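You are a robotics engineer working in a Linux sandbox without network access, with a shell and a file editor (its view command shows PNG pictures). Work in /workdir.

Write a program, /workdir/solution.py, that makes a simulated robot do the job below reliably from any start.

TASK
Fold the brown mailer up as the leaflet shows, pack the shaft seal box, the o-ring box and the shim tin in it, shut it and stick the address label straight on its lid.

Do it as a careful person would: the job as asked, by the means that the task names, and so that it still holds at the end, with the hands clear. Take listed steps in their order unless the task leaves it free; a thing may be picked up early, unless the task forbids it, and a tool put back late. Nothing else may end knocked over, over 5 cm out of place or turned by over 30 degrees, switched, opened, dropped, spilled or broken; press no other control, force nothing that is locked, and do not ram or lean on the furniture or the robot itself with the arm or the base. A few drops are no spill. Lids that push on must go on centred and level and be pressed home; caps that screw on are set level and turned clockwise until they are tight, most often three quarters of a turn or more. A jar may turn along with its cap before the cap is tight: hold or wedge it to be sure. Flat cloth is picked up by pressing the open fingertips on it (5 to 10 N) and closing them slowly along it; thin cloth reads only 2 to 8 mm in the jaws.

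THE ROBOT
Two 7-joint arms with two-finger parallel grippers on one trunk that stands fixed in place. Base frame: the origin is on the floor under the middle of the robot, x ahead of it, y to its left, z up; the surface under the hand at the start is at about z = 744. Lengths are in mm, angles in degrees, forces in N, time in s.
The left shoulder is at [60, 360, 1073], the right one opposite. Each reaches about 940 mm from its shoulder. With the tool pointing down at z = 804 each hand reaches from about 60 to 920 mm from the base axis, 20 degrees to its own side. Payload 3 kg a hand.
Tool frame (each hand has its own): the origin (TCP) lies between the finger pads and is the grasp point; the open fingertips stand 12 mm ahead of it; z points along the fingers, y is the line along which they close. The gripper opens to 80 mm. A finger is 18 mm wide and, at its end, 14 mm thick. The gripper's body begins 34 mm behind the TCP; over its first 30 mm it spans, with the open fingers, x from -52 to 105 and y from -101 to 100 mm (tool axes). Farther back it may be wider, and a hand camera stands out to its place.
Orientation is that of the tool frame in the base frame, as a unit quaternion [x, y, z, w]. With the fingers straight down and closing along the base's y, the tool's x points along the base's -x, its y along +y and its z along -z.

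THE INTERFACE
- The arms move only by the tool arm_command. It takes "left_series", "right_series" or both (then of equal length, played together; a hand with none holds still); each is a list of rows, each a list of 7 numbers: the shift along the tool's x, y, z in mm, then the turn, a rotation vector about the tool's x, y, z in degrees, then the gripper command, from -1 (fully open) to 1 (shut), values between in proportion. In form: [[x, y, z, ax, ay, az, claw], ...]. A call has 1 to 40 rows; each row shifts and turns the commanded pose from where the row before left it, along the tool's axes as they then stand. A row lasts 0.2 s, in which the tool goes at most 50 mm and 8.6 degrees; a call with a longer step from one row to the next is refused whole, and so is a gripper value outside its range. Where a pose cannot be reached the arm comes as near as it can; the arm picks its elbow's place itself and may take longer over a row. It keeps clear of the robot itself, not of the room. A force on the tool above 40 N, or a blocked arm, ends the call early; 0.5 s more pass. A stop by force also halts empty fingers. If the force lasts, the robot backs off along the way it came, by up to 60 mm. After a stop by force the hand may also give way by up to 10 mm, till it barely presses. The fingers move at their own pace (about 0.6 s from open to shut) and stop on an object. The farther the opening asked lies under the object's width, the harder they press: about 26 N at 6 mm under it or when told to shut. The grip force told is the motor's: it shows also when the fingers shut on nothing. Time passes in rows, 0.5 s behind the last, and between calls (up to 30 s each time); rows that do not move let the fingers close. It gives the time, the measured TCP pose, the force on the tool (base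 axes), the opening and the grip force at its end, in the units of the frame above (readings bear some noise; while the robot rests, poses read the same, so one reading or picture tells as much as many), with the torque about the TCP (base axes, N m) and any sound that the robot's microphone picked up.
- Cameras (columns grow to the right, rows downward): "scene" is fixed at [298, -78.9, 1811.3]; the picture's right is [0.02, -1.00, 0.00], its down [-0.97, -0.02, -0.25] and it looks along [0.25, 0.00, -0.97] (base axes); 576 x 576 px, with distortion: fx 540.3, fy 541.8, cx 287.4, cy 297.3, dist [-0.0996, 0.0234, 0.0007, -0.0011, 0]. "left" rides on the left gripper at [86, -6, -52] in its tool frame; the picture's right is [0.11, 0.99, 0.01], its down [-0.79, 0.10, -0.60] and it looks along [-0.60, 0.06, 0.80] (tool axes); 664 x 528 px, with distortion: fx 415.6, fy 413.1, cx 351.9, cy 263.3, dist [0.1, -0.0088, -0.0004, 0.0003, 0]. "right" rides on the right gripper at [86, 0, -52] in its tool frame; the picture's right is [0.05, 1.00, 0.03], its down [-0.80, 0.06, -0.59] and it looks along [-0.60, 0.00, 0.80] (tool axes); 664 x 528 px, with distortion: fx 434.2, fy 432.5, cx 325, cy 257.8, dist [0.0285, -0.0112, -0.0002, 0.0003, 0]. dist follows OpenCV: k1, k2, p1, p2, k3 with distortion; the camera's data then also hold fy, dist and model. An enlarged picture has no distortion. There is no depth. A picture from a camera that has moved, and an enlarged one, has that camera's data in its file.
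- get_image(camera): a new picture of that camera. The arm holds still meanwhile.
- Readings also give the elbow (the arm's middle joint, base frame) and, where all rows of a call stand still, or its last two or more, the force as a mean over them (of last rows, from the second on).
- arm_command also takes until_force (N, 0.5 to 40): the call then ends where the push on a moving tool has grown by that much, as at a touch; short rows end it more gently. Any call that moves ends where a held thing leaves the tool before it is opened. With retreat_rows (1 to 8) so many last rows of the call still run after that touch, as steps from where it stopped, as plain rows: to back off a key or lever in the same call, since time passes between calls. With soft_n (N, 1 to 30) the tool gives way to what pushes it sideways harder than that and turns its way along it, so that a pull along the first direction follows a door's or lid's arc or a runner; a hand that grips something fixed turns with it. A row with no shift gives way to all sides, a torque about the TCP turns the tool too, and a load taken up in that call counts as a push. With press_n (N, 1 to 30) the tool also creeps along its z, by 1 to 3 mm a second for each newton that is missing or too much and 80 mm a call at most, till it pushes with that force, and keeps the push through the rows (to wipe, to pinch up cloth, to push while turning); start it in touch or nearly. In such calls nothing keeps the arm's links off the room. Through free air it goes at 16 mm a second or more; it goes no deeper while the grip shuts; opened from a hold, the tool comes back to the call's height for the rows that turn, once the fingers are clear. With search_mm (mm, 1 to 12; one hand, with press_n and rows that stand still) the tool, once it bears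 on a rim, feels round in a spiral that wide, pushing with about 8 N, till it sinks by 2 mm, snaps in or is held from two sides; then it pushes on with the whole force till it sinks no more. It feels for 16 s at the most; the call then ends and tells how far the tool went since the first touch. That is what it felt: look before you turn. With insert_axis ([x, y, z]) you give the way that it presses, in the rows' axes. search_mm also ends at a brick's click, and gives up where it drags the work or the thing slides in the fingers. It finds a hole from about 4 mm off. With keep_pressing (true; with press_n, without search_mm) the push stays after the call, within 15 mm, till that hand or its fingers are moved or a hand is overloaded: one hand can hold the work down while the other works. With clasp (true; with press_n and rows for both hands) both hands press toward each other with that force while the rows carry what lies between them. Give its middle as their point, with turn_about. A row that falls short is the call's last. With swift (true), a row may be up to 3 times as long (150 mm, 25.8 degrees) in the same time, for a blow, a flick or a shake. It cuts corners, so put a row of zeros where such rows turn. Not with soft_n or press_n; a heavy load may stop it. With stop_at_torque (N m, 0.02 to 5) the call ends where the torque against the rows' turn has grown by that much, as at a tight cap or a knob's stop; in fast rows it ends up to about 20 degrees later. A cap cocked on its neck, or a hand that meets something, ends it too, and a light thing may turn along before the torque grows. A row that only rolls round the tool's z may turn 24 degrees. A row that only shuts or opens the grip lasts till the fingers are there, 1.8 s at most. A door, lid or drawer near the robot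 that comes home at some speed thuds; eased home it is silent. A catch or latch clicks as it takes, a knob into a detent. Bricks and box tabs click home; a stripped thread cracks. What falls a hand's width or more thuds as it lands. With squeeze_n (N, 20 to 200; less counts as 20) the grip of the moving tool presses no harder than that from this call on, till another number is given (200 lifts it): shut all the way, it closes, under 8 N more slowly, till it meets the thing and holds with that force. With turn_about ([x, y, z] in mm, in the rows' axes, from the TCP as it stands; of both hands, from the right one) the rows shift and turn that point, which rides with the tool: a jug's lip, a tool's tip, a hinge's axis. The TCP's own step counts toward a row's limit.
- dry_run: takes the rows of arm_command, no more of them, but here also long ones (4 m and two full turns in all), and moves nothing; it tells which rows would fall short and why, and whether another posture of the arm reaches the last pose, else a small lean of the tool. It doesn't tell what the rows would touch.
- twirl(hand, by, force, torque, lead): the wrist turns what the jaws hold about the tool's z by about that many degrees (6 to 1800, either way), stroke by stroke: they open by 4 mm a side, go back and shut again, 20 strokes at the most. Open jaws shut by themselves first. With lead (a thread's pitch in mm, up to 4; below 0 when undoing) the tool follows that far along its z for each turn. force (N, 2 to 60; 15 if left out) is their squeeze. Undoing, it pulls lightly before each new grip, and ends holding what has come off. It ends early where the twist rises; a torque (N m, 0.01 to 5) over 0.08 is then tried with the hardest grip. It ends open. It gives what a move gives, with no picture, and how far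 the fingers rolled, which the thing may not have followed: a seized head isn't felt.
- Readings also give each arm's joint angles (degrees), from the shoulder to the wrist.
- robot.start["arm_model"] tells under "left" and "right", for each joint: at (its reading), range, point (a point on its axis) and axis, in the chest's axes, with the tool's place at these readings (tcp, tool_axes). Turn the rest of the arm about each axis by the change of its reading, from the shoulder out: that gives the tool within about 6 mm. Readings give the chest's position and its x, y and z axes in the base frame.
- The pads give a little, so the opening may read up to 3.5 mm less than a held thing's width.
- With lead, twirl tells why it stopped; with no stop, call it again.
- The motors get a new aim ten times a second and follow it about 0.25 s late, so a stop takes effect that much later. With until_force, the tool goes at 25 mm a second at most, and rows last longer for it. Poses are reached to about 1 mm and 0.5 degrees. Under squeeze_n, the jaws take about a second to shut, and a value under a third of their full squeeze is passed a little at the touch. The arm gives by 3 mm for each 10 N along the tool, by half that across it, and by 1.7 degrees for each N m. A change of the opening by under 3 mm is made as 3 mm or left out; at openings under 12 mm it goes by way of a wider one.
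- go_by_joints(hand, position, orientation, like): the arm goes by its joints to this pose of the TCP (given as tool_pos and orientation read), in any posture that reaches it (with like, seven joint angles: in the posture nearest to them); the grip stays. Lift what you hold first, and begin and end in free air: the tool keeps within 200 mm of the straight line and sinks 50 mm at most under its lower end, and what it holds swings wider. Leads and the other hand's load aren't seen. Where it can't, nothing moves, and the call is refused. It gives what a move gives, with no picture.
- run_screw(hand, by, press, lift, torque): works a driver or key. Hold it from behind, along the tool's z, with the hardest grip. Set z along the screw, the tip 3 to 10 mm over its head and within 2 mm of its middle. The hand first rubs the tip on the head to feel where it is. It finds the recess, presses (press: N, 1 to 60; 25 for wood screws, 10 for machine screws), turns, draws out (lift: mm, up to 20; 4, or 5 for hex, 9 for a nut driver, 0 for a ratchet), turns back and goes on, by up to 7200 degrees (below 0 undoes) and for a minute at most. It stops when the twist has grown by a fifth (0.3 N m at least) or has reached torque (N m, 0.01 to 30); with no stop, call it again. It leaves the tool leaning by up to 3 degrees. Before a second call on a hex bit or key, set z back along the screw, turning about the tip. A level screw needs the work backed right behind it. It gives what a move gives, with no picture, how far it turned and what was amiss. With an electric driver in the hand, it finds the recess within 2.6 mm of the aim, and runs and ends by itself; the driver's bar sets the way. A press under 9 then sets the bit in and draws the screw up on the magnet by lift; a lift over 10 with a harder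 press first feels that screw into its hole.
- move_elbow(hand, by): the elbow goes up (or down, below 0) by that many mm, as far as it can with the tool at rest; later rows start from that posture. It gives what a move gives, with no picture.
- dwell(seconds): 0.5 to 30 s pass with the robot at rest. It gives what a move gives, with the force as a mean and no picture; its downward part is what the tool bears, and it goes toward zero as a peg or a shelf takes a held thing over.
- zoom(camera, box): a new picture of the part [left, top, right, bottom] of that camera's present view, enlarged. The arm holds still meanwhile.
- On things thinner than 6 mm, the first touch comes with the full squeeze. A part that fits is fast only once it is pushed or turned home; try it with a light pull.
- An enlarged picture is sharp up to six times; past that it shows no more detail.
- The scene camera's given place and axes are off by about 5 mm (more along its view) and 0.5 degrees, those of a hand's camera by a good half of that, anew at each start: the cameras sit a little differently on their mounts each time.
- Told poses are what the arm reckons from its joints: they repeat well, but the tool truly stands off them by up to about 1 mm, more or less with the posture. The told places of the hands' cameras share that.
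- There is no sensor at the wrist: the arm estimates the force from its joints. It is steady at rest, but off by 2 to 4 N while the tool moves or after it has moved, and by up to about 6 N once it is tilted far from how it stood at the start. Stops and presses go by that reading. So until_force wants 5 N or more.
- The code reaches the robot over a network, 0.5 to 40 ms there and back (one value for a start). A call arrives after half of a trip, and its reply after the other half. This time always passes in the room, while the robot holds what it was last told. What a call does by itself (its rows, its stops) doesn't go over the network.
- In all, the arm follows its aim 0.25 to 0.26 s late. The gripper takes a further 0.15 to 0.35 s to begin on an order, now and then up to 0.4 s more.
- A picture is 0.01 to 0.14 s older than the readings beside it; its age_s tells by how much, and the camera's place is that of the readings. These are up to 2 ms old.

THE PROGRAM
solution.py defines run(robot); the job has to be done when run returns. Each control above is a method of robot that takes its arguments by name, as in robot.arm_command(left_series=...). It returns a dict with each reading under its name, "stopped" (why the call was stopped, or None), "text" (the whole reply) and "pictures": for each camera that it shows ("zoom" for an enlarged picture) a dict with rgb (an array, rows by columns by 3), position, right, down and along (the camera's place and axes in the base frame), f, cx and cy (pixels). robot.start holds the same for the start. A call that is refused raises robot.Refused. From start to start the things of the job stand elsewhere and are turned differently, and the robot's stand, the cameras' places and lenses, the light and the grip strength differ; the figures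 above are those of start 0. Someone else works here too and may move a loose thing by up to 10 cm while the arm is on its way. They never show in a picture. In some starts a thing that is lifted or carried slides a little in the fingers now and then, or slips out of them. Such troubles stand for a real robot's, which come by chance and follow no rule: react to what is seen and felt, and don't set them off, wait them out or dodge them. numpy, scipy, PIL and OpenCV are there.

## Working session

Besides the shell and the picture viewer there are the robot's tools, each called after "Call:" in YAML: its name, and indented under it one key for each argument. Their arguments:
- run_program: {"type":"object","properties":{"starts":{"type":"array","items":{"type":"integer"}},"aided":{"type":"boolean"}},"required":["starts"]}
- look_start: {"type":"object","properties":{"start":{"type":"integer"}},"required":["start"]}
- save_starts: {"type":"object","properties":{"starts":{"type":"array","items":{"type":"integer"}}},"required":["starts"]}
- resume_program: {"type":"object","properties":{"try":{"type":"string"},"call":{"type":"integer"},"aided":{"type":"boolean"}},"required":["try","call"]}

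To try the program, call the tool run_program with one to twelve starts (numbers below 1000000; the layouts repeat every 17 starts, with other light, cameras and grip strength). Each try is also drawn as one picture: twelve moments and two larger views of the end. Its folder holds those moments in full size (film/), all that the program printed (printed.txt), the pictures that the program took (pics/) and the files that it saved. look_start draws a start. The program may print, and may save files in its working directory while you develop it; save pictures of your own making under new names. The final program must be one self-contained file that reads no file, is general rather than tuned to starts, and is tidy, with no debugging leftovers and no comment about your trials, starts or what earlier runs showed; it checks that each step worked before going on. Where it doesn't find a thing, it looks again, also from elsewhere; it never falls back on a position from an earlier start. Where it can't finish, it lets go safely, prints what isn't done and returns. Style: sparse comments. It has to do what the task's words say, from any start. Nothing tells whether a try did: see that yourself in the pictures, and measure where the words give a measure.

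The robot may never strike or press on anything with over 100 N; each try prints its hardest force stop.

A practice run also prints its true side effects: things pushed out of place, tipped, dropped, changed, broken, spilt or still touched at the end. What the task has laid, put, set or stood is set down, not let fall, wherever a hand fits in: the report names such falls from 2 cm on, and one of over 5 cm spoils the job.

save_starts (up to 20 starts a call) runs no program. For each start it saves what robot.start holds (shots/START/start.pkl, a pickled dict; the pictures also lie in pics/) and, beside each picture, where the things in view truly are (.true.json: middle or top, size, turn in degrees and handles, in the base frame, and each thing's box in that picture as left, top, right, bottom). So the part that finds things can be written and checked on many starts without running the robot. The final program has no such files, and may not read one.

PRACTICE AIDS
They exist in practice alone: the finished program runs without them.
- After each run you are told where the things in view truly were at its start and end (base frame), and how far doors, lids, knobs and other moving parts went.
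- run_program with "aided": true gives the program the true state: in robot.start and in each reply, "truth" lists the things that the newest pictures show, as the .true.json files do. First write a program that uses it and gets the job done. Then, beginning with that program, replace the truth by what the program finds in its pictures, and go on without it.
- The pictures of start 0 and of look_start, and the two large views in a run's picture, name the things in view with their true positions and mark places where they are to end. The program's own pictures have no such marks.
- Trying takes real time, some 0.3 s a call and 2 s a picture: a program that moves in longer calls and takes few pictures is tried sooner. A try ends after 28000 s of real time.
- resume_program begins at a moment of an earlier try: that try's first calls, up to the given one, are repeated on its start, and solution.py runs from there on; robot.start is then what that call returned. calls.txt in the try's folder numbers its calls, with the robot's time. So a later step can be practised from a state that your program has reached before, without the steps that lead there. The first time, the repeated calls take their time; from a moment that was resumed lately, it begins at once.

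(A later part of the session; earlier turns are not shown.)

```bash
cd /workdir && cat src/e_bench.py | head -c 29900
```

```text
# ---------------------------------------------------------------- the bench

class Thing:
    """A part or the label: its size and, once it is found, the pose of the middle of its underside."""

    def __init__(self, name, colour, size, spread, period):
        self.name, self.colour, self.spread, self.period = name, colour, spread, period
        self.size = self.usual = np.array(size, float)
        self.T = self.grip = None

    def outline(self, size, T):
        length, width, height = size
        if self.period:
            return [(block(length, width, 0, height), T)]
        return [(disc(0.87 * width, -0.2, 0), up(T, height))]

    def body(self):
        length, width, height = self.size
        return [(block(length, width, 0, height, 20) if self.period else disc(width, 0, height), self.T)]

    def find(self, views, around, span, behind=(), lift=0.3):
        """Looks for it within `span` of a point of the surface that it lies on; the first view leads."""
        top = self.size[2] * Z
        yaws = np.arange(0, self.period or 1, 10)
        best = 0.5
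        for score, guess in search(views[0], self.colour, self.outline(self.size, pose(-top)), around + top,
                                   span, yaws, 2, 8 if self.period else 4, 5):
            x, share, count = fit(views, self.colour, lambda x: self.outline(x[4:], level(*x[:4])),
                                  np.r_[guess[:3] - top, guess[3], self.usual], np.r_[9, 9, lift, 15, self.spread],
                                  (8, 5, 3, 2), behind)
            if score > 0.1 and count > 25 and share > best and (np.abs(x[4:] - self.usual) < 10).all():
                best, self.T, self.size = share, level(*x[:4]), x[4:]
            if best > 0.75:
                break
        return best > 0.5


class Bench:
    """What is known of the work place, and the ways to look at it and to get about in it."""

    MIDDLE, SPAN = np.array([580.0, 50, 0]), (420, 650)

    def __init__(self, robot):
        self.robot, self.arms = robot, Arms(robot)
        self.mounts = {camera: np.zeros(6) for camera in ("scene", *HANDS)}
        self.white = {}
        self.scene = View("scene", robot.start["pictures"]["scene"], np.zeros(6), np.zeros((0, 4)))
        self.z, self.M, self.table = 744.0, None, None
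        self.folds = {name: 0.0 for name in list(PANELS)[1:]}
        self.doubtful = {}  # the ranges of folds that may be far from where they were last seen
        self.parts = [Thing("o-ring box", greenness, (69, 45, 17), (4, 3, 0.7), 180),
                      Thing("shaft seal box", purpleness, (51, 51, 18), (3, 3, 0.7), 90),
                      Thing("shim tin", tinness, (47, 47, 17), (3, 3, 0.7), 0)]
        self.loose, self.carried = list(self.parts), None
        self.label = Thing("address label", paleness, (60, 85, 0.2), (0.7, 0.7, 0.001), 180)

    def mailer(self):
        return [] if self.M is None else mailer_body(self.M, self.folds)

    def part_bodies(self, but=None):
        return [slab for part in self.loose if part.T is not None and part is not but for slab in part.body()]

    def screens(self):
        return self.mailer() + [self.arms.fixtures["leaflet"]]

    def depth(self, points):
        return apply(inv(self.table), points)[..., 0]

    # Looking

    def view(self, camera, around=None, radius=290):
        if camera == "scene" and around is not None:
            uv = self.scene.project(around + radius * np.vstack([np.eye(3), -X, -Y]) * [1, 1, 0.7])
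            side = min(np.ptp(uv, axis=0).max() + 10, self.scene.size.min())
            corner = np.clip((uv.min(0) + uv.max(0) - side) / 2, 0, self.scene.size - side).astype(int)
            box = np.r_[corner, corner + int(side)].tolist()
            picture = self.robot.zoom(camera=camera, box=box)["pictures"]["zoom"]
        else:
            picture = self.robot.get_image(camera=camera)["pictures"][camera]
        view = View(camera, picture, self.mounts[camera], np.vstack([self.arms.balls(h)[0] for h in HANDS]))
        if camera in self.white:
            view.rgb /= self.white[camera]
        else:
            self.balance(view)
        return view

    def balance(self, view):
        bare = np.array([(x, y, self.z) for x in range(440, 740, 12) for y in range(-250, 600, 12)])
        colour = view.usual_colour(bare[~view.covered(self.mailer(), bare, True)])
        self.white[view.camera] = self.white.get(view.camera, 1) * colour
        view.rgb /= colour

    def overview(self):
        for h in HANDS:
            s = OUTWARD[h]
            self.travel(h, hand((480, 480 * s, 1070), (-0.8, 0.6 * s)))
        self.arms.move({h: [hand((200, 760 * s, 1070), (-0.34, 0.94 * s))] for h, s in OUTWARD.items()})
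        view = self.view("scene")
        self.arms.move({h: [hand((480, 480 * s, 1070), (-0.5, 0.87 * s))] for h, s in OUTWARD.items()})
        return view

    def search_mailer(self, view):
        (score, x), = search(view, brownness, mailer_body(pose(), self.folds), self.MIDDLE + (self.z + 1.5) * Z,
                             np.add(self.SPAN, 100), np.arange(-180, 180, 4), 5, 20)
        return level(*x) if score > 0.35 else None

    def fit_mailer(self, views, M, folds):
        names = list(self.folds)

        def build(x):
            return mailer_body(level(x[0], x[1], self.z + 1.5, x[2]), dict(zip(names, x[3:])))

        spread = [3 if abs(folds[name]) > 3 else 0.6 for name in names]
        x, share, count = fit(views, brownness, build, [*M[:2, 3], yaw_of(M), *folds.values()], [20, 20, 10, *spread],
                              behind=[*self.part_bodies(), *self.arms.fixtures.values()])
        return share * min(1, count / 80), level(x[0], x[1], self.z + 1.5, x[2]), dict(zip(names, x[3:]))

    def explain(self, views, M, doubtful):
        """Fits the mailer as it should be, and again if other angles of the doubtful folds look likelier."""
        first = share, M, folds = self.fit_mailer(views, M, self.folds)
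        for name, (low, high) in doubtful.items():
            angle = scan(views, M, folds, name, np.r_[folds[name], np.arange(low, high, 4)])
            if abs(angle - folds[name]) > 5:
                folds = {**folds, name: angle}
        second = first if folds is first[2] else self.fit_mailer(views, M, folds)
        return second if second[0] > share - 0.015 else first

    def look(self):
        """Brings the mailer's pose and folds up to date."""
        views = [self.view(camera, apply(self.M, (0, 60, 0))) for camera in self.mounts]
        fits = [self.explain(views, self.M, self.doubtful)]
        if fits[0][0] < 0.75:
            views.append(self.view("scene"))
            loose = {name: (angle - 40, angle + 41) for name, angle in self.folds.items() if abs(angle) > 3}
            for start in (fits[0][1], self.search_mailer(views[-1])):
                if start is not None:
                    fits.append(self.explain(views, start, {**loose, **self.doubtful}))
        share, M, folds = max(fits, key=lambda found: found[0])
        if share < 0.45:
            raise Trouble("the mailer is not seen as expected")
        self.M, self.doubtful = M, {}
        self.folds.update(folds)

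    def gaze(self, point, camera, lean, distance):
        """A hand pose from which its camera looks at the point."""
        return hand(point, camera, lean * unit(camera), (86 - 0.5 * distance, 0, 0.866 * distance - 52))

    def ready(self, h):
        centre = self.MIDDLE + self.z * Z if self.M is None else apply(self.M, (0, 40, 30))
        return self.gaze(np.r_[max(centre[0], 520), centre[1:]], (-0.2, OUTWARD[h]), 22, 500)

    def stand_back(self):
        for h in HANDS:
            self.travel(h, self.ready(h), 80)

    def survey(self):
        wide = self.overview()
        self.M = self.search_mailer(wide)
        for h in HANDS:
            if self.M is None:
                self.travel(h, self.gaze(self.MIDDLE + self.z * Z, (0, OUTWARD[h]), -10, 560))
                self.M = self.search_mailer(self.view(h))
                self.travel(h, self.ready(h))
        if self.M is None:
            raise Trouble("the blank is not found")
        self.balance(wide)
        self.calibrate(wide)
        self.table, free = find_table(wide, self.z)
        self.arms.fixtures["leaflet"] = (block(330, 1600, -20, 0, 200),
                                         self.table @ pose(free * X, rot(Y, -54)) @ pose(165 * X))
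        self.travel("left", self.gaze((590, 490, self.z), (-0.7, 0.7), -25, 480))
        self.bare = [wide, self.view("left")]
        self.stand_back()
        for part in self.parts:
            if not part.find([wide], self.MIDDLE + self.z * Z, self.SPAN, self.screens()):
                self.hunt(part, 0)
        if not self.label.find([wide], self.MIDDLE + (self.z + 75) * Z, self.SPAN, self.screens()):
            self.hunt(self.label, 75)
        ends = [wide.plan(self.label.T, np.arange(-40, 41, 5), way * np.arange(55, 90, 5))[0] for way in (1, -1)]
        if np.median(ends[0]) > np.median(ends[1]):
            self.label.T = self.label.T @ level(0, 0, 0, 180)
        self.note_feeder()
        self.first_places = [part.T for part in self.parts]

    def note_feeder(self):
        self.arms.fixtures["feeder"] = (block(122, 122, -75, 2, 50), self.label.T @ pose(39 * Y))
        self.arms.fixtures["label"] = (block(60, 85, -5, 2, 50), self.label.T)

    def calibrate(self, wide):
        """Feels the table's height and fits each camera's offset on its mount to views of the flat blank."""
        centre = apply(self.M, (0, 60, 0))
        self.stand_back()
        views = [wide] + [self.view(camera, centre) for camera in self.mounts]
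        for h, s in OUTWARD.items():
            for camera, lean, distance in (((-1, 0), -20, 380), ((0, s), -10, 280), ((0.9, 0.44 * s), -15, 340)):
                self.arms.go(h, self.gaze(centre, camera, lean, distance), rest=1)
                views.append(self.view(h))
            self.travel(h, self.ready(h))

        def mounts(x):
            return dict(zip(self.mounts, x[4:].reshape(3, 6)))

        def adjust(M, leeway):
            x, share, _ = fit(views, brownness, lambda x: mailer_body(level(*x[:4]), {}),
                              np.r_[M[:3, 3], yaw_of(M), np.zeros(18)],
                              np.r_[20, 20, leeway, 10, np.repeat([6, 0.5, 3, 0.3, 3, 0.3], 3)], (20, 10, 4, 2, 2),
                              mounts=mounts)
            require(share > 0.8, "the views of the blank do not agree")
            self.M, self.mounts = level(*x[:4]), mounts(x)
            self.z = self.arms.table = x[2] - 1.5

        adjust(self.M, 20)
        spot = hand(apply(self.M, (0, 90, 1.5)), (-1, -1))
        self.travel("right", up(spot, 50), 0)
        rise = self.arms.feel({"right": spot})["right"]
        self.arms.go("right", up(spot, 50), mm=10)
        self.travel("right", self.ready("right"), 80)
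        adjust(up(self.M, rise), 0.05)

    def hunt(self, thing, height):
        """Looks for a thing all over the table, with one camera after the other."""
        middle = self.MIDDLE + (self.z + height) * Z
        if thing.find([self.overview()], middle, self.SPAN, self.screens()):
            return
        for h, x, y in (("left", -120, 300), ("left", 130, 300), ("left", -50, 0), ("right", -20, -320)):
            self.travel(h, self.gaze(middle + [x, y, 0], (-1, OUTWARD[h]), -20, 400), 80)
            found = thing.find([self.view(h)], middle, self.SPAN, self.screens())
            self.travel(h, self.ready(h))
            if found:
                return
        raise Trouble(f"the {thing.name} is not found")

    # Getting about

    def travel(self, h, goal, gap=None, mm=45, tries=3):
        """Takes a hand to a pose in free air, round whatever is in the way."""
        arms, start, body = self.arms, self.arms.aim[h], self.mailer() + self.part_bodies()
        gap = arms.gap[h] if gap is None else gap
        ways = [[goal]]
        ways += [[up(start, a), up(goal, b), goal] for a, b in ((0, 50), (50, 0), (50, 50), (0, 110), (110, 0))]
        for height in (max(start[2, 3], goal[2, 3]), self.z + 170, self.z + 290):
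            a, b = (up(T, max(0, height - T[2, 3])) for T in (start, goal))
            ways += [[a, b, goal], [shift(a, -40, 80 * OUTWARD[h]), shift(b, -40, 80 * OUTWARD[h]), goal]]
        ways += [[self.ready(h), goal], [a, self.ready(h), b, goal]]
        ways += [[back(start, 50)] + way for way in ways]
        if arms.chain[h].slack(arms.joints(h)) < 0:
            arms.relax(h, body)
        try:
            arms.go(h, arms.choose(h, ways, max(gap, arms.gap[h]), body), gap=gap, mm=mm)
        except OutOfReach:
            if tries == 1 or not arms.relax(h, body):
                raise
            self.travel(h, goal, gap, mm, tries - 1)
        arms.relax(h, body)

    def footprint(self, frames):
        points = np.vstack([apply(T, slab.edge[::7]) for slab, T in mailer_body(pose(), self.folds)])
        return np.array([np.c_[apply(M, points), np.zeros(len(points))] for M in frames])

    def rate(self, places, moments, limit=np.inf):
        """How awkward the moments are with the mailer at each place."""
        outline = self.footprint(places)
        floor = np.array([self.depth(apply(M, PANELS["floor"][3].corners)).min() for M in places])
        cost = ((25 - clearance(outline, self.arms.fixtures.values())).clip(0) / 4) ** 2 + ((20 - floor).clip(0) / 6) ** 2
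        cost += 1.5 * sum(clearance(outline, part.body()) < 30 for part in self.loose)
        for poses, gaps in moments:
            alive = cost < cost.min() + limit
            cost[alive] += self.arms.strain({h: places[alive] @ T for h, T in poses.items()}, gaps)[0]
            cost[~alive] += limit
        return cost

    def best_place(self, moments, places=None):
        if places is None:
            places = [level(x, y, self.z + 1.5, yaw) for x in range(380, 640, 30) for y in range(-110, 340, 30)
                      for yaw in (-120, -105, -90, -75, -60)] + [self.M]
        places = np.array(places)
        cost = self.rate(places, moments, 25)
        cost += [np.linalg.norm(M[:3, 3] - self.M[:3, 3]) / 100 + (wrap(yaw_of(M) + 90) / 20) ** 2
                 - 2 * np.allclose(M, self.M) for M in places]
        return places[cost.argmin()], cost.min()

    def route(self, goal):
        """Poses along which the mailer slides to the goal, clear of the fixtures and on the table."""
        middle = pose(50 * Y)
        a, b = (self.M @ middle)[:3, 3], (goal @ middle)[:3, 3]
        turn = wrap(yaw_of(goal) - yaw_of(self.M))
        best = (np.inf, None)
        for bulge in [(x, y, 0) for x in range(-90, 91, 30) for y in range(-60, 151, 30)]:
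            length = np.linalg.norm(b - a) + 2 * np.linalg.norm(bulge)
            if 0.03 * length > best[0]:
                continue
            frames = [level(*(a + t * (b - a) + np.sin(np.pi * t) * np.array(bulge)),
                            yaw_of(self.M) + turn * t * t * (3 - 2 * t)) @ inv(middle)
                      for t in np.linspace(0, 1, 4 + int(length / 25 + abs(turn) / 6))]
            room = clearance(self.footprint(frames), self.arms.fixtures.values())
            wanted = np.minimum(min(35, room[-1]), room[0] + 4 * np.arange(len(room)))
            brink = 95 - self.depth([apply(M, 50 * Y) for M in frames]).min()
            cost = max(0, (wanted - room).max()) + max(0, brink) + 0.03 * length
            if cost < best[0]:
                best = (cost, frames)
        return np.array(best[1])

    # Handling the parts

    def grasp(self, part):
        """The easiest grip on a part: its cost, the hand's pose and the opening."""
        turns = {180: (0, 180), 90: (0, 90, 180, 270), 0: range(0, 360, 20)}[part.period]
        options = []
        for turn in turns:
            width = part.size[0 if part.period and turn % 180 else 1]
            T = part.T @ hand((part.size[2] - 8) * Z, cs(turn))
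            awkward = self.arms.strain({"left": T[None]}, {"left": 80})[0][0] - T[:3, 0] @ [-1.5, 1, 0]
            for play in (16, 9):
                room = clearance(hand_balls(T[None], width + play), self.mailer() + self.part_bodies(part))[0]
                options.append((awkward + max(0, 6 - room) ** 2 - play / 4, T, width, min(80, width + play)))
        return min(options, key=lambda option: option[0])

    def pick(self, part):
        """Grips a part, unless the mailer leaves no room for the hand; tells whether it did."""
        arms, h, still = self.arms, "left", False
        self.travel("right", self.ready("right"), 80)
        for looks_left in (4, 3, 2, 1, 0):
            _, T, width, gap = self.grasp(part)
            if clearance(hand_balls(np.array([T, up(T, 50)]), gap), self.mailer()).min() < -3:
                return False
            if still or not looks_left:
                break
            self.travel(h, up(T, 80), 80)
            was = part.T[:3, 3] * [1, 1, 0] + self.z * Z
            if part.find([self.view(h)], was, (170, 170), self.screens()):
                still = np.linalg.norm(part.T[:3, 3] - was) < 15
            else:
                self.hunt(part, 0)
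        self.travel(h, up(T, 80), gap)
        arms.go(h, up(T, 20))
        arms.go(h, T, mm=7)
        arms.go(h, gap=0, rest=6, squeeze_n=20)
        if abs(arms.width(h) + 1.5 - width) > 5:
            raise Trouble(f"the {part.name} is not gripped")
        self.carried, part.grip = part, inv(part.T) @ T
        return True

    def bring(self, way, **how):
        part, width = self.carried, self.arms.width("left")
        self.arms.go("left", way, **how)
        if self.arms.width("left") < width - 6:
            self.release()
            raise Slipped(f"the {part.name} slipped out")

    def release(self):
        self.arms.go("left", gap=self.arms.width("left") + 9, rest=3, squeeze_n=200)
        self.carried = None

    def set_down(self, goal):
        part = self.carried
        start, end = self.arms.aim["left"], goal @ part.grip
        swept = np.c_[np.linspace(start[:2, 3], end[:2, 3], 20), np.tile([self.z + 60, 45], (20, 1))]
        height = max(start[2, 3], end[2, 3] + (30 if clearance(swept[None], self.mailer())[0] > 0 else 90))
        self.bring([up(T, height - T[2, 3]) for T in (start, end)] + [up(end, 10)], mm=25)
        self.bring(up(end, 0.5), mm=4)
        self.release()
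        part.T = goal
        self.arms.go("left", up(end, 70), mm=25)

    def make_room(self, balls, margin):
        """Moves the parts that lie near the balls to free spots on the left."""
        balls = balls.reshape(1, -1, 4)
        unmoved = list(self.loose)
        while blocking := [part for part in unmoved if clearance(balls, part.body())[0] < margin]:
            part = min(blocking, key=lambda part: self.grasp(part)[0])
            unmoved.remove(part)
            if self.pick(part):
                self.set_down(self.free_spot(part, balls[0], margin))

    def free_spot(self, part, balls, margin):
        spots = np.array([(x, y, self.z) for x in range(320, 800, 20) for y in range(200, 600, 20)])
        spots = spots[self.depth(spots) > 75]
        rings = np.vstack([np.c_[r * np.transpose(cs(np.arange(0, 360, 20))), np.zeros(18)] for r in (35, 70)])
        patch = spots[:, None] + rings
        known = [(Slab([(-60, -60), (60, -60), (60, 60), (-60, 60)], 0, 30, 50), T) for T in self.first_places]
        free = np.zeros(patch.shape[:2], bool)
        for view in self.bare:
            tint = np.log(view.sample(view.rgb, patch))
            plain = (np.abs(tint[..., 1]) < 0.5) & (tint[..., 2] - tint[..., 0] < 0.15)
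            free |= view.sees(patch) & (plain | view.covered(known, patch, True))
        cost = 150.0 * (~free).sum(1)
        around = np.c_[spots + 9 * Z, np.full(len(spots), 45)][:, None]
        room = apart(around, balls[None, balls[:, 2] - balls[:, 3] < self.z + 20 + margin])
        cost += 20 * (margin + 5 - room).clip(0) - np.minimum(room, 140) - 0.3 * spots[:, 1]
        cost += 20 * (32 - clearance(around, self.part_bodies(part) + list(self.arms.fixtures.values()))).clip(0)
        cost += 0.3 * np.linalg.norm(spots - part.T[:3, 3], axis=1)
        cost += 10 * self.arms.strain({"left": [pose(spot - part.T[:3, 3]) @ self.arms.aim["left"] for spot in spots]},
                                      {"left": 80})[0]
        return pose(spots[cost.argmin()], part.T[:3, :3])

    def clear_for(self, route, moments, margin=20):
        hands = [hand_balls((route[-1] @ T)[None], gaps[h])[0] for poses, gaps in moments for h, T in poses.items()]
        outline = self.footprint(route).reshape(-1, 4) + [0, 0, 0, margin - 15]
        shade = [(*apply(route[-1], (x, y, 0)), 100) for x in (-55, 55) for y in range(-20, 161, 45)]
        self.make_room(np.vstack([outline, shade, *hands]), 15)


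class Crew:
    """Both hands at work on one side of the mailer: 1 for its right, -1 for its left."""

    def __init__(self, bench, side):
        self.bench, self.side = bench, side
        self.hands = HANDS[::-side]
        self.held = None

    def play(self, script):
        for role, way, how in script:
            if role is None:
                self.bench.look()
                continue
            how = dict(how)
            frame = self.held if role == HOLDER and self.held is not None else self.bench.M
            way = None if way is None else frame @ mirrored(way, self.side)
            if how.pop("free", False):
                self.held = None
            if how.pop("far", False):
                self.bench.travel(self.hands[role], way[0], **how)
            else:
                self.bench.arms.go(self.hands[role], way, **how)

    def approach(self, grip):
        return key_moments([hold(back(grip, 50), gap=44)], self.side)

    def reach_cost(self, grip):
        return self.bench.rate(self.bench.M[None], self.approach(grip))[0]

    def take(self, grip, script, later=(), press=0):
        """Takes the mailer at grip() and carries it to where the script and some later moments are easiest."""
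        bench, partner = self.bench, Crew(self.bench, -self.side)
        handover = self.reach_cost(grip()) > partner.reach_cost(grip()) + 16
        moments = key_moments([hold(grip(), gap=0)] + script, self.side)
        place, _ = bench.best_place([*moments, *self.approach(grip()), *later])
        bench.clear_for(bench.route(place), moments)
        if handover:
            partner.carry(grip, place)
            partner.play(leave(partner.grip))
        self.carry(grip, place)
        self.play([hold(up(self.grip, -press)), LOOK])

    def carry(self, grip, place):
        bench, holder = self.bench, self.hands[HOLDER]
        self.rest(WORKER)
        self.play([hold(back(grip(), 50), gap=44, far=True), LOOK])
        self.grip, self.front = grip(), bench.folds["front"]
        self.play([hold([back(self.grip, 50), self.grip], mm=25), hold(gap=0, rest=3)])
        if not 1 < bench.arms.width(holder) < 14:
            raise Trouble("the mailer's wall is not gripped")
        self.held = bench.M
        if np.abs(np.concatenate(step(bench.M, place))).max() > 5:
            tools = bench.route(place) @ mirrored(self.grip, self.side)
            bench.arms.go(holder, [*up(tools, 3), tools[-1]], mm=12, deg=3)
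            self.held = bench.M = place
            self.rest(WORKER)

    def rest(self, role):
        self.bench.travel(self.hands[role], self.bench.ready(self.hands[role]), 80)

    @contextmanager
    def folding(self, expected):
        """Afterwards, stands back and measures the folds; `expected` gives each one's usual angle and its range."""
        try:
            yield
        finally:
            self.bench.doubtful.update({name: angles[1:] for name, angles in expected.items() if angles[1:]})
        self.bench.folds.update({name: angles[0] for name, angles in expected.items()})
        for role in (WORKER, HOLDER)[:1 if self.held is not None else 2]:
            self.rest(role)
        self.bench.look()
```

```bash
cd /workdir && cat src/f_job.py; cat dev/hook.py; cat dev/build.py
```

```text
# ---------------------------------------------------------------- the job

def slide(bench, route):
    """Slides the flat blank, caged between two fingertips, as far along the route as one cage reaches."""
    arms, options = bench.arms, []
    cameras = [cs(angle) for angle in range(0, 360, 30)]

    def worth(cost):
        count = np.argmax(np.r_[cost, np.inf] > max(16, min(cost[0] + 4, 25)))
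        return count - 0.1 * cost[:max(count, 1)].mean(), count

    for cage in CAGES:
        tips = {}
        for h, corner in zip(HANDS, cage):
            tips[h] = corner, max(cameras, key=lambda camera: worth(
                arms.strain({h: route @ cage_tip(corner, camera, 2)}, {h: 0})[0]
                + 3 - 3 * OUTWARD[h] * route[:, 1, :2] @ camera))
        tools = {h: route @ cage_tip(*tips[h], 2) for h in HANDS}
        cost = arms.strain(tools, dict.fromkeys(HANDS, 0))[0]
        cost += 60 * (0.6 - unit((tools["left"] - tools["right"])[:, :3, 3])[:, 1]).clip(0)
        options.append((worth(cost), tips))
    (_, count), tips = max(options, key=lambda option: option[0])
    require(count > 1, "there is no way to slide the blank")

    def at(frames, play, height):
        return {h: up(np.reshape(frames, (-1, 4, 4)) @ cage_tip(*tips[h], play), height + felt[h]) for h in HANDS}

    felt = dict.fromkeys(HANDS, 0)
    bench.make_room(np.vstack([hand_balls(T, 0) for T in at(route[:count], 7, 0).values()]), 12)
    bench.stand_back()
    for h, T in at(route[0], 7, 90).items():
        bench.travel(h, T[0], 0)
    bench.look()
    if np.abs(np.concatenate(step(bench.M, route[0]))).max() > 6:
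        return
    felt = arms.feel({h: T[0] for h, T in at(bench.M, 7, 0).items()})
    felt = {h: min(rise, 1.5) for h, rise in felt.items()}
    arms.move(at(bench.M, 7, 1.3), mm=3, rest=1)
    arms.move(at([bench.M, *route[1:count]], 2, 1.3), mm=5, deg=2)
    bench.M = route[count - 1]
    arms.move(at(bench.M, 6, 2), mm=3)
    arms.move(at(bench.M, 6, 110), mm=30)
    bench.look()


def raise_front_wall(bench):
    script = front_script(128)
    plans = []
    for side in (1, -1):
        lip = pose((55 * side, -121.5, 0))
        places = [bench.table @ level(-25, y, 1.5, yaw) @ inv(lip) for y in range(-300, 400, 20)
                  for yaw in (-100, -90, -80)]
        moments = key_moments(script, side)
        plans.append((*bench.best_place(moments, [M for M in places if M[1, 3] > -130]), side, lip, moments))
    goal, _, side, lip, moments = min(plans, key=lambda plan: plan[1])
    for _ in range(6):
        offset, turn = step(bench.M, goal)
        if np.linalg.norm(offset) < 15 and abs(turn[2]) < 5 and -35 < bench.depth((bench.M @ lip)[:3, 3]) < -18:
            break
        route = bench.route(goal)
        bench.clear_for(route, moments, 40)
        slide(bench, route)
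    else:
        raise Trouble("the blank does not come to the table's edge")
    crew = Crew(bench, side)
    bench.stand_back()
    with crew.folding({"front": (75, 0, 110)}):
        crew.play(script)
    require(bench.folds["front"] > 60, "the front wall does not stand")


def easier_crew(bench, grip, script):
    def cost(crew):
        return bench.best_place(key_moments([hold(grip)] + script, crew.side))[1] + min(crew.reach_cost(grip), 16)

    return min(Crew(bench, 1), Crew(bench, -1), key=cost)


def raise_back_wall(bench):
    folds = bench.folds
    plan = back_lift_script(folds["front"]) + back_over_script(42, 156)
    crew = easier_crew(bench, front_grip(folds["front"]), plan)
    if folds["back"] < 25:
        crew.take(lambda: front_grip(folds["front"]), plan, Crew(bench, 1).approach(front_grip(folds["front"])))
        with crew.folding({"back": (40, 0, 90)}):
            crew.play(back_lift_script(crew.front))
        require(folds["back"] > 25, "the back wall did not come up")
    with crew.folding({"back": (88, 20, 125), "lid": (4, -15, 50), "front": (folds["front"], 40, 110),
                       ("back ear", 1): (-14,), ("back ear", -1): (-14,)}):
        crew.play(back_over_script(min(folds["back"], 80), 156 if folds["back"] < 65 else 159))
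    require(80 < folds["back"] < 108, "the back wall does not stand")


def fold_side(bench, side):
    folds, crew = bench.folds, Crew(bench, side)
    second = folds["rim", -side] > 75
    if folds["rim", side] > 75 and folds["side", side] > 82:
        return
    foot, front = (-94, 90) if second else (-226, 87)
    plan = ear_script(-1, 88) + ear_script(1, 88) + side_script(front, foot) + roll_script(48)
    crew.take(lambda: front_grip(folds["front"]), plan + (lid_back_script(4) if second else lid_forward_script(4)))
    crew.play([hold(arc(front_grip, crew.front, front) + [up(front_grip(front), -4)], mm=5, rest=1)])
    folds["front"] = front
    with crew.folding({"back": (87, 66, 100), "lid": (-12 if second else 4, -35, 25), "tuck": (5, -20, 30),
                       ("front ear", side): (84, 0, 130), ("back ear", side): (84, -16, 130)}):
        if second and folds["lid"] > -6:
            crew.play(lid_back_script(folds["lid"]))
            folds["lid"] = -12
        for end, name, wall in ((-1, "front ear", min(front, 89)), (1, "back ear", min(folds["back"], 90))):
            if folds[name, side] < 65:
                crew.play(ear_script(end, wall))
        if not second:
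            crew.play(lid_forward_script(folds["lid"]))
    require(min(folds["front ear", side], folds["back ear", side]) > 65, "an ear is not folded in")
    if folds["side", side] < 28:
        with crew.folding({("side", side): (48, 0, 95)}):
            crew.play(side_script(front, foot))
        require(folds["side", side] > 28, "the side wall did not come up")
    with crew.folding({"front": (90,), "back": (88,), ("front ear", side): (90,), ("back ear", side): (90,),
                       ("side", side): (90, 30, 95)}):
        bench.arms.heard = ""
        crew.play((roll_script if folds["liner", side] < 35 else reroll_script)(folds["side", side]))
        folds.update({("side", side): 51, ("rim", side): 45, ("liner", side): 65})
        for gap, depth in ((9, 15), (8, 13), (9, 11), (8, 11), (10, 10), (8.5, 10)):
            if "click" not in bench.arms.heard:
                crew.play(lock_script(gap, depth))
        crew.play([work(gap=40), work(astride(12, 120))])
        require("click" in bench.arms.heard, "the side wall's tabs did not click home")
        folds.update({(name, side): 90 for name in ("side", "rim", "liner")})
        crew.play(leave(front_grip(90)))
    require(folds["side", side] > 82, "the side wall is not locked")


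def lid_angle(folds):
    return folds["lid"] + folds["back"] - 88


def crease_tuck(bench):
    folds = bench.folds

    def script():
        return tuck_script(lid_angle(folds), folds["tuck"], 136 if folds["tuck"] < 40 else 140)

    crew = easier_crew(bench, SIDE_GRIP, script())
    crew.take(lambda: SIDE_GRIP, script(), press=4)
    with crew.folding({"lid": (-72, -105, 10), "tuck": (78, 0, 125)}):
        crew.play(script() + leave(SIDE_GRIP))
    require(folds["tuck"] > 65 and folds["lid"] < -50, "the tuck flap is not creased")


def crease_wing(bench, side):
    folds, crew = bench.folds, Crew(bench, side)

    def script():
        return wing_script(lid_angle(folds), 160 if folds["wing", side] < 40 else 165)

    crew.take(lambda: UPRIGHT_GRIP, [hold([SIDE_GRIP, UPRIGHT_GRIP])] * (side > 0) + script(), press=4)
    with crew.folding({"lid": (folds["lid"], -105, -40), ("wing", side): (88, 0, 125)}):
        crew.play(script() + leave(UPRIGHT_GRIP))
    require(folds["wing", side] > 80, "a wing of the lid is not creased")


def make_way(bench, part):
    """Draws the mailer away from a part."""
    toward = unit(apply(inv(bench.M), part.T[:3, 3]) * [1, 1, 0])
    crew = Crew(bench, 1 if toward[0] > 0 else -1)
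    places = [bench.M @ pose(-100 * rot(Z, angle) @ toward) for angle in range(-60, 61, 20)]
    crew.carry(lambda: UPRIGHT_GRIP, bench.best_place(crew.approach(UPRIGHT_GRIP), places)[0])
    crew.play(leave(UPRIGHT_GRIP) + [LOOK])


def put_in(bench, part):
    rings, seal, tin = bench.parts
    slots = {rings: (31, 6, 0), seal: (-27, 56.5 - seal.size[:2].mean() / 2, 4),
             tin: (-27, 55.5 - seal.size[:2].mean() - tin.size[1] / 2, 4)}
    x, y, play = slots[part]
    if not bench.pick(part):
        make_way(bench, part)
        require(bench.pick(part), f"the {part.name} lies too close to the mailer")
    start = part.T @ part.grip
    over = hand((x, y - play, 95))
    height = bench.z + 125
    bench.bring(up(start, 30), mm=25)
    turn = np.mean([90 + wrap(yaw_of(T) - 90) for T in (start, bench.M @ over)])
    aside = hand(apply(bench.M, (-150, -60, 110)), cs(turn))
    bench.bring([up(start, height - start[2, 3]), aside, bench.M @ over], mm=35)
    bench.look()
    bench.bring(bench.M @ np.array([over, hand((x, y - play, 36))]), mm=20)
    bench.bring(bench.M @ np.array([hand((x, y - play, 21.5)), hand((x, y, 21.5))]), mm=5, rest=1)
    bench.release()
    bench.arms.go("left", bench.M @ np.array([hand((x, y, 80)), hand((x, 0, 130))]), mm=25)


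def pack(bench, part):
    with suppress(Slipped):
        put_in(bench, part)
    bench.travel("left", bench.gaze(bench.M[:3, 3], -bench.M[:2, 1], -22, 260), 80)
    found = part.find([bench.view("left")], apply(bench.M, 1.5 * Z), (130, 130), lift=1)
    bench.look()
    require(found and (np.abs(apply(inv(bench.M), part.T[:3, 3])[:2]) < (70, 45)).all(),
            f"the {part.name} is not in the mailer")
    bench.loose.remove(part)


def shut_lid(bench):
    folds, crew = bench.folds, Crew(bench, 1)
    bench.label.grip = side, swivel = label_reach(bench)
    labelling = key_moments(label_script(LABEL_X * side, swivel), side)
    crew.take(lambda: SIDE_GRIP, shut_script(lid_angle(folds)), labelling, press=4)
    with crew.folding({"lid": (90, -70, 92), "back": (90,), "tuck": (90,), ("wing", 1): (90,), ("wing", -1): (90,)}):
        crew.play(shut_script(lid_angle(folds)))
    require(folds["lid"] + folds["back"] > 177, "the lid is not shut")


def label_reach(bench):
    """Which side's hand fetches the label, and how far it turns about its closing line to reach the feeder."""
    swivels, options = np.arange(0, 56, 5), []
    for side, h in ((1, "right"), (-1, "left")):
        chain, cost = bench.arms.chain[h], swivels / 10 - side
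        for y, z, away in ((-28, 7, 0), (-28, 7, 50), (0, 100, 0)):
            tools = mirrored([back(label_hand(0, y, z, swivel), away) for swivel in swivels], side)
            q, miss = chain.solve(bench.label.T @ tools)
            balls = chain.balls(q, 46)
            room = np.minimum(clearance(balls, [bench.arms.fixtures["stand"]]), apart(balls, bench.arms.chain[OTHER[h]].shoulder))
            cost += (18 - chain.slack(q)).clip(0) + (45 - q[:, 3]).clip(0) + miss + (25 - room).clip(0)
            cost += (np.abs(q - chain.EASY).max(1) - 130).clip(0)
        options.append((cost.min(), side, swivels[cost.argmin()]))
    return min(options)[1:]


def peel_label(bench):
    arms, label = bench.arms, bench.label
    bench.stand_back()
    before, views = label.T, []
    for camera in ((0, -1), (-1, -0.5)):
        bench.travel("right", bench.gaze(before[:3, 3], camera, 0, 230), 80)
        views.append(bench.view("right"))
    require(label.find(views, before[:3, 3], (170, 170), lift=3), "the label is not on its feeder")
    if label.T[:3, 0] @ before[:3, 0] < 0:
        label.T = label.T @ level(0, 0, 0, 180)
    bench.note_feeder()
    if np.linalg.norm(step(before, label.T)[0]) > 30:
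        label.grip = label_reach(bench)
    side, swivel = label.grip
    h = HANDS[::-side][WORKER]

    def at(y, z):
        return label.T @ mirrored(label_hand(0, y, z, swivel), side)[0]

    if h == "left":
        bench.travel("right", hand((330, -720, 1070), (-0.34, -0.94)))
    bench.travel(h, up(back(at(-28, 7), 50), 10), 46)
    del arms.fixtures["label"]
    feeder = arms.fixtures.pop("feeder")
    try:
        arms.go(h, [back(at(-28, 7), 40), at(-28, 7)], mm=12)
        for gap, y, z in ((12, -28, 7), (12, -23, 14), (0, -23, 14)):
            arms.go(h, at(y, z), gap=gap, mm=4, rest=3)
        arms.go(h, at(-3, 64), mm=5, rest=1)
        bench.carried = label
        arms.go(h, at(0, 110), mm=25)
    finally:
        arms.fixtures["feeder"] = feeder


def label_skew(bench, crew, swivel):
    """Shows the label to the other hand's camera and tells how far it sits aside and turned in the jaws."""
    shown = up(label_lay(LABEL_X * crew.side, swivel, 71), 30)
    root = pose(apply(bench.M @ mirrored(shown, crew.side)[0], 12 * Z), bench.M[:3, :3])

    def build(x):
        return bench.label.outline(bench.label.size, root @ pose(R=rot(X, x[4])) @ level(*x[:4]) @ pose(28.5 * Y))

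    for camera, lean in (((-0.6, 1), -5), ((-1, 0.4), 5), ((-0.3, 1), 10)):
        crew.play([work(shown, gap=0, far=True),
                   hold(bench.gaze((LABEL_X * crew.side, 8, 125), camera, lean, 320), gap=80, far=True)])
        x, share, count = fit([bench.view(crew.hands[HOLDER])], whiteness, build, (0, 0, 0, 0, -45), (8, 8, 1, 12, 3),
                              (16, 8, 4, 2))
        if share > 0.5 and count > 20:
            return x[0], x[3]
    bench.carried = None
    raise Trouble("the label is not in the jaws")


def stick_label(bench):
    label = bench.label
    if bench.carried is not label:
        peel_label(bench)
    side, swivel = label.grip
    crew = Crew(bench, side)
    aside, turned = label_skew(bench, crew, swivel)
    crew.play(label_script(side * (LABEL_X - aside), swivel - side * turned))
    bench.carried = None


def check_label(bench):
    bench.stand_back()
    bench.look()
    top = apply(bench.M, (LABEL_X, 0, 64.5))
    bench.travel("right", bench.gaze(top, (0, -1), -15, 240), 80)
    require(bench.label.find([bench.view(h) for h in HANDS[::-1]], top, (120, 120), lift=1),
            "the label is not seen on the lid")
    offset, turn = step(bench.M, bench.label.T)
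    require((np.abs(offset[:2]) < (50, 14)).all() and abs(wrap(turn[2], 180)) < 5, "the label is askew")


def let_go(bench, keep=None):
    arms = bench.arms
    if bench.carried in bench.parts:
        bench.set_down(bench.carried.T)
    if keep is None or bench.carried is not keep:
        for h in HANDS:
            if arms.gap[h] == 0 and arms.width(h) > 1:
                arms.go(h, gap=arms.width(h) + 20, rest=3, squeeze_n=200)
        bench.stand_back()


def plan(bench):
    return [("find the things", Bench.survey),
            ("raise the front wall", raise_front_wall),
            ("raise the back wall", raise_back_wall),
            ("fold and lock the right side", fold_side, 1),
            ("fold and lock the left side", fold_side, -1),
            ("crease the tuck flap", crease_tuck),
            ("crease the left wing", crease_wing, -1),
            ("crease the right wing", crease_wing, 1),
            *[(f"pack the {part.name}", pack, part) for part in bench.parts],
            ("shut the lid", shut_lid),
            ("stick the label on", stick_label),
            ("see that the label is straight", check_label)]


def persist(bench, name, action, *details):
    """Tries a step until it works, or the same thing has gone wrong three times."""
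    troubles = []
    while len(troubles) < 9 and all(troubles.count(trouble) < 3 for trouble in troubles):
        try:
            if troubles:
                let_go(bench, bench.label)
                if bench.table is not None:
                    bench.look()
            return action(bench, *details)
        except (Trouble, ValueError, bench.robot.Refused) as trouble:
            print(f"Trying to {name}: {trouble}")
            troubles.append(str(trouble))
    raise Stuck


def run(robot):
    bench = Bench(robot)
    steps = plan(bench)
    try:
        while steps:
            persist(bench, *steps[0])
            steps.pop(0)
    except Stuck:
        print("Not done:", "; ".join(name for name, *_ in steps))
    with suppress(Stuck):
        persist(bench, "let go", let_go)


# ======== development hook ========
import builtins, pickle, base64, traceback, time as _time
np.set_printoptions(precision=1, suppress=True, linewidth=250)
_log = open('log.txt', 'w'); _moves = open('moves.txt', 'w')
def print(*a):
    import sys
    if str(a[0]).startswith('Trying'): a = ('  #%d !!' % R.n, a[0].split(': ',1)[1], *[f.name for f in traceback.extract_tb(sys.exc_info()[2])][2:-2])
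    if str(a[0]).startswith('Not done'): a = ('NOT DONE',)
    builtins.print(*a, file=_log, flush=True)
    if '!!' in str(a[0]):
        FAILS.append(1)
        if len(FAILS) >= MAXFAIL: raise SystemExit
FAILS = []; MAXFAIL = 4
TN = {'front':'front wall','back':'back wall','lid':'lid','tuck':'tuck flap'}; SN = {'front':'F','back':'B','lid':'L','tuck':'T'}
for _s,_n in ((1,'right'),(-1,'left')):
    for a,b,c in (('front ear','front ear','fe'),('back ear','back ear','be'),('wing','lid wing','w'),('side','outer wall','s'),('rim','wall top','r'),('liner','inner wall','i')):
        TN[a,_s] = _n+' '+b; SN[a,_s] = c+_n[0].upper()
class Proxy:
    def __init__(s, robot):
        s.r = robot; s.start = dict(robot.start); s.Refused = robot.Refused; s.n = 0; s.truth = {}; s.t = 0; s.eat(robot.start)
    def eat(s, r):
        t = r.get('truth') or []
        for x in (t['things'] if isinstance(t, dict) else t): s.truth[x['name']] = {**x, 'n': s.n}
        s.t = r.get('time', s.t)
    def __getattr__(s, name):
        def call(**k):
            r = getattr(s.r, name)(**k); s.n += 1; s.eat(r)
            if r.get('heard') and 'click' not in r['heard']: print('  #%d heard' % s.n, r['heard'])
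            if r.get('stopped'): print('  #%d STOP' % s.n, r['stopped'].replace('stopped in ','').replace('the force on the tool passed its limit at ','').split('(the readings')[0].split(';')[0][:100])
            if 'out of reach' in r['text']: print('  #%d SHORT' % s.n, [(h, I(r[h+'_joint angles']), r['text'].split(h+' hand out of reach')[1].split('\n')[0].split('(',1)[-1][-90:]) for h in HANDS if h+' hand out of reach' in r['text']])
            if 'left_tool_pos' in r:
                Mi = np.eye(4) if B.M is None else inv(B.M); o = ''
                for h in HANDS:
                    T = pose(r[h+'_tool_pos'], Rotation.from_quat(r[h+'_orientation']).as_matrix())
                    o += ' %s%s f%s g%.0f j%.0f' % (h[0].upper() if h+'_series' in k or k.get('hand')==h else h[0], I(apply(Mi@T, 12*Z)), I(Mi[:3,:3]@r[h+'_ft_force']), r[h+'_grip_width'], B.arms.chain[h].slack(np.array(r[h+'_joint angles'])))
                m = s.truth.get('brown mailer'); f = s.folds(s.n)
                if m and m['n']==s.n: o += ' M%s/%.0f t%s' % (I(apply(Mi, m['centre'])), wrap(m['yaw']+yaw_of(Mi)), m['tilt'])
                last = getattr(s, 'last', None) if 'last' in s.__dict__ else {}
                o += ' ' + ' '.join('%s%.0f' % (SN[k], v) for k, v in f.items() if abs(v-last.get(k,0)) > 1.5)
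                s.last = {**last, **{k:v for k,v in f.items() if abs(v-last.get(k,0)) > 1.5}}
                builtins.print('#%d %s%s' % (s.n, '' if name=='arm_command' else name, o), file=_moves, flush=True)
            return r
        return call
    def folds(s, since):
        return {k: s.truth['brown mailer '+v]['now'] for k, v in TN.items() if s.truth.get('brown mailer '+v, {'n':-9})['n'] >= since}
def I(v): return '(' + ','.join('%.0f' % x for x in v) + ')'
def say(w, *keys):
    A = B.arms; Mi = inv(B.M); f = R.folds(R.n)
    print(w, *['%s%s f%s g%.1f' % (h[0], apply(Mi@A.at(h), 12*Z), I(Mi[:3,:3]@A.reading[h+'_ft_force']), A.width(h)) for h in HANDS if h in keys], *['%s%.1f' % (SN[k], v) for k, v in f.items() if SN[k] in keys], A.reading.get('heard') or '')
def PM(M): return I([*M[:2,3], yaw_of(M)])
LOOKS = []; VIEWS = []
def wrap_method(cls, name):
    def deco(f):
        old = getattr(cls, name); setattr(cls, name, lambda self, *a, **k: f(old, self, *a, **k))
    return deco
@wrap_method(Bench, 'view')
def _(old, b, *a, **k):
    v = old(b, *a, **k); v.n = R.n; VIEWS.append(dict(n=R.n, camera=v.camera, mount=b.mounts[v.camera], white=b.white[v.camera], balls=v.balls, truth={k:t for k,t in R.truth.items() if not k.startswith('brown mailer ')})); return v
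@wrap_method(Bench, 'fit_mailer')
def _(old, b, *a, **k):
    r = old(b, *a, **k); b.shares.append(r[0]); return r
@wrap_method(Bench, 'look')
def _(old, b):
    n0, v0, M0, f0, doubtful = R.n, len(VIEWS), b.M, dict(b.folds), dict(b.doubtful); b.shares = []
    try: old(b)
    finally:
        tf = R.folds(n0); m = R.truth.get('brown mailer'); o = ''
        LOOKS.append(dict(n=n0, views=VIEWS[v0:], M=M0, folds=f0, doubtful=doubtful, z=b.z, true=tf, m=m, behind=[*b.part_bodies(), *b.arms.fixtures.values()][:0], result=(b.M, dict(b.folds))))
        if m and m['n'] >= n0:
            e = np.r_[apply(inv(b.M), m['centre'])[:2], wrap(m['yaw']-yaw_of(b.M))]
            if np.abs(e).max() > 1.5 or m['tilt']: o += ' ERR%s t%s' % (e, m['tilt'])
        mv = np.concatenate(step(M0, b.M))[[0,1,5]]
        if np.abs(mv).max() > 2: o += ' moved' + I(mv)
        for k, v in b.folds.items():
            bad = k in tf and abs(tf[k]-v) > (12 if k[0] in ('rim','liner') else 4)
            if k in (doubtful or {}) or bad: o += ' %s%.0f' % (SN[k], v) + ('/%.0f' % tf[k] if k in tf else '') + '!'*bool(bad)
        if o or min(b.shares or [0]) < 0.8: print('  #%d look %s%s' % (n0, ','.join('%.2f' % x for x in b.shares), o))
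@wrap_method(Thing, 'find')
def _(old, t, views, *a, **k):
    ok = old(t, views, *a, **k); tr = R.truth.get(t.name); o = ''
    if ok and tr:
        e = np.r_[apply(t.T, t.size[2]/2*Z) - tr['centre'], wrap(yaw_of(t.T)-tr['yaw'], t.period or 1e-3)]; es = t.size - tr['size']
        if np.abs(e).max() > 3 or np.abs(es[not t.period:]).max() > 3: o = 'err %s size %s' % (I(e), I(es))
    if o or not ok: print('  #%d find %s %s %s' % (R.n, t.name, ok, o))
    return ok
@wrap_method(Bench, 'route')
def _(old, b, goal):
    if PM(goal) != getattr(b, 'last_goal', ''): print('  #%d route %s -> %s' % (R.n, PM(b.M), PM(goal)))
    b.last_goal = PM(goal); return old(b, goal)
@wrap_method(Bench, 'free_spot')
def _(old, b, part, *a):
    T = old(b, part, *a); print('  #%d aside %s %s -> %s' % (R.n, part.name, PM(part.T), PM(T))); return T
_fit = fit
def fit(views, colour, *a, **k):
    r = _fit(views, colour, *a, **k)
    if colour is whiteness: print('  #%d in hand' % R.n, r[0], '%.2f %d' % r[1:], B.label.grip[0], int(B.label.grip[1]))
    return r
_check_label = check_label
def check_label(b):
    try: _check_label(b)
    finally:
        m, l = R.truth.get('brown mailer'), R.truth.get('address label')
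        print('  label', np.concatenate(step(b.M, b.label.T))[[0,1,5]], l and np.concatenate(step(level(*m['centre'], m['yaw']), level(*l['centre'], l['yaw'])))[[0,1,5]])
@wrap_method(Arms, 'feel')
def _(old, a, tools):
    r = old(a, tools); m = R.truth.get('brown mailer'); print('  #%d feel' % R.n, *['%.1f' % v for v in r.values()], 'z%.1f/%s' % (B.z, m and m['centre'][2]-1.5)); return r
IK = []; STEP = [0]
@wrap_method(Arms, 'play')
def _(old, a, paths, options):
    q0 = {h: a.joints(h) for h in paths}
    try: return old(a, paths, options)
    finally:
        if B.table is not None: IK.append({**dump(B), 'step': STEP[0], 'folds': dict(B.folds)})
def dump(b):
    S = {k: getattr(b, k, None) for k in ('mounts','white','z','M','table','folds','first_places')}
    S['lgrip'] = b.label.grip; S['things'] = [(t.T, t.size) for t in b.parts+[b.label]]; S['loose'] = [p in b.loose for p in b.parts]
    S['arms'] = dict(aim=dict(b.arms.aim), gap=dict(b.arms.gap), table=b.arms.table)
    S['fix'] = {k: (v[0].corners, v[1]) for k, v in b.arms.fixtures.items()}
    S['start'] = {k: R.start[k] for k in ('arm_model','chest position','chest axes')}; S['n'] = R.n
    S['reading'] = {k: v for k, v in b.arms.reading.items() if k not in ('pictures','truth')}
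    return S
_persist = persist
def persist(bench, name, *a):
    if name == 'let go': return _persist(bench, name, *a)
    i = [s[0] for s in _plan(bench)].index(name)
    print('[%d] #%d t%.0f' % (i, R.n, R.t), PM(bench.table)+' z%.1f' % bench.z if i==1 else '')
    pickle.dump({**dump(bench), 'step': i}, open('state_%d.pkl' % i, 'wb'))
    STEP[0] = i
    if i > LAST: raise SystemExit
    return _persist(bench, name, *a)
_plan, _run, _Bench = plan, run, Bench
def run(robot):
    global R, B, plan, Bench
    R = Proxy(robot); first = 0
    if STATE:
        S = pickle.loads(base64.b64decode(STATE)); R.n = S['n']; first = S['step']
        R.start = {**S['reading'], **R.start, **S['start']}; R.start['pictures'] = R.get_image(camera='scene')['pictures']
    B = _Bench(R); Bench = lambda robot: B; Bench.survey = _Bench.survey
    if STATE:
        for k in ('mounts','white','z','M','table','folds','first_places'): setattr(B, k, S[k])
        for t, (T, size) in zip(B.parts+[B.label], S['things']): t.T, t.size = T, size
        B.loose = [p for p, l in zip(B.parts, S['loose']) if l]; B.arms.__dict__.update(S['arms'])
        B.arms.fixtures = {k: (Slab(c[:, :2], c[:,2].min(), c[:,2].max(), 50), T) for k, (c, T) in S['fix'].items()}
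        B.bare = [B.view('scene')]; B.label.grip = S.get('lgrip') or label_reach(B)
    plan = lambda b: _plan(b)[first:]
    t0 = _time.time()
    try: _run(R)
    except SystemExit: pass
    except BaseException: print(traceback.format_exc()[-900:])
    print('end #%d t%.0f cpu %.0f real %.0f' % (R.n, R.t, _time.process_time(), _time.time()-t0))
    pickle.dump(dict(looks=LOOKS, views=VIEWS, ik=IK), open('looks.pkl', 'wb'))
import sys,glob,base64,pickle
# build.py final | LAST [try step]
src=''.join(open(f).read() for f in sorted(glob.glob('/workdir/src/*.py')))
if sys.argv[1]!='final':
    st=None
    if len(sys.argv)>2:
        if sys.argv[3][0]=='@': raw=pickle.dumps([s for s in pickle.load(open(f'/workdir/runs/{sys.argv[2]}/looks.pkl','rb'))['ik'] if s['n']==int(sys.argv[3][1:])][0])
        else: raw=open(glob.glob(f'/workdir/runs/{sys.argv[2]}/state_{sys.argv[3]}.pkl')[0],'rb').read()
        st=base64.b64encode(raw); print('resume at call',pickle.loads(raw)['n'])
    src+=f'\nLAST={sys.argv[1]}\nSTATE={st!r}\n'+open('/workdir/dev/hook.py').read()
if len(sys.argv)>4: src+=open(sys.argv[4]).read()
compile(src,'solution.py','exec'); open('/workdir/solution.py','w').write(src)
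```

```bash
cd /workdir && export OMP_NUM_THREADS=1 && cat dev/fake.py | head -50; cat tmp/pre.py; time V=1 python3 dev/kin.py "[2]" 5
```

```text
exec(open('/workdir/dev/vt.py').read())
import json,os
class Fake:
    class Refused(Exception): pass
def truth_of(i):
    T={}
    for j in (i,i+17,i+34):
        for f in glob.glob(f'/workdir/shots/{j}/pics/*.true.json'): T.update({t['name']:t for t in json.load(open(f))['things']})
    return T
def bench_of(i):
    r=Fake(); r.start=pickle.load(open(f'/workdir/shots/{i}/start.pkl','rb')); r.get_image=lambda camera:r.start
    b=Bench(r); T=truth_of(i); m=T['brown mailer']; b.M=level(*m['centre'],m['yaw']); b.z=b.arms.table=m['centre'][2]-1.5
    w=b.view('scene'); b.bare=[type('V',(),dict(rgb=0,sample=lambda s,i,p:np.ones(p.shape),sees=lambda s,p:p[...,1]<600,covered=lambda s,k,p,t:False))()]; b.table,free=find_table(w,b.z); b.free=free; free=468
    b.arms.fixtures["leaflet"] = (block(330, 1600, -20, 0, 200), b.table @ pose(free * X, rot(Y, -54)) @ pose(165 * X))
    for p in b.parts: t=T[p.name]; p.T=level(*t['centre'][:2],b.z,t['yaw']); p.size=np.array(t['size'])
    t=T['address label']; b.label.T=level(*t['centre'],t['yaw']); b.note_feeder(); b.first_places=[p.T for p in b.parts]
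    return b
P=lambda M:'(%.0f,%.0f,%.0f)'%(M[0,3],M[1,3],yaw_of(M))
_sw=Arms.sweep
def sw(s,paths):
    balls,room=_sw(s,paths)
    if room.min()<12 and apart(*balls.values()).min()<12:
        j=room.argmin(); h=list(paths)[0]; q=s.chain[h].follow(s.joints(h),paths[h])[0][j]
        a,b=balls[h][j],balls[OTHER[h]][0]; D=np.linalg.norm(a[:,None,:3]-b[None,:,:3],axis=2)-a[:,None,3]-b[None,:,3]
        print('room',I(room),h,I(q),'easy',I(s.chain[h].solve([paths[h][j]])[0][0]),'other',I(s.joints(OTHER[h])),np.unravel_index(D.argmin(),D.shape))
    return balls,room
Arms.sweep=sw
2 t408 e23 J.1 c0(472,35,-92) c1(465,26,-82).2 c35(500,100,-90) c7(470,190,-90) c10(470,70,-90).3 c6(530,160,-75)aaa.4 c0(560,160,-90).5 c-2(559,157,-90) c-2(559,157,-90) c-2(559,157,-90)FAIL an arm has no room to move [('crease_tuck', 1686), ('play', 1488)]armsl(-90,-35,47)r(45,162,126)
real	0m23.971s
user	0m22.695s
sys	0m0.845s
```

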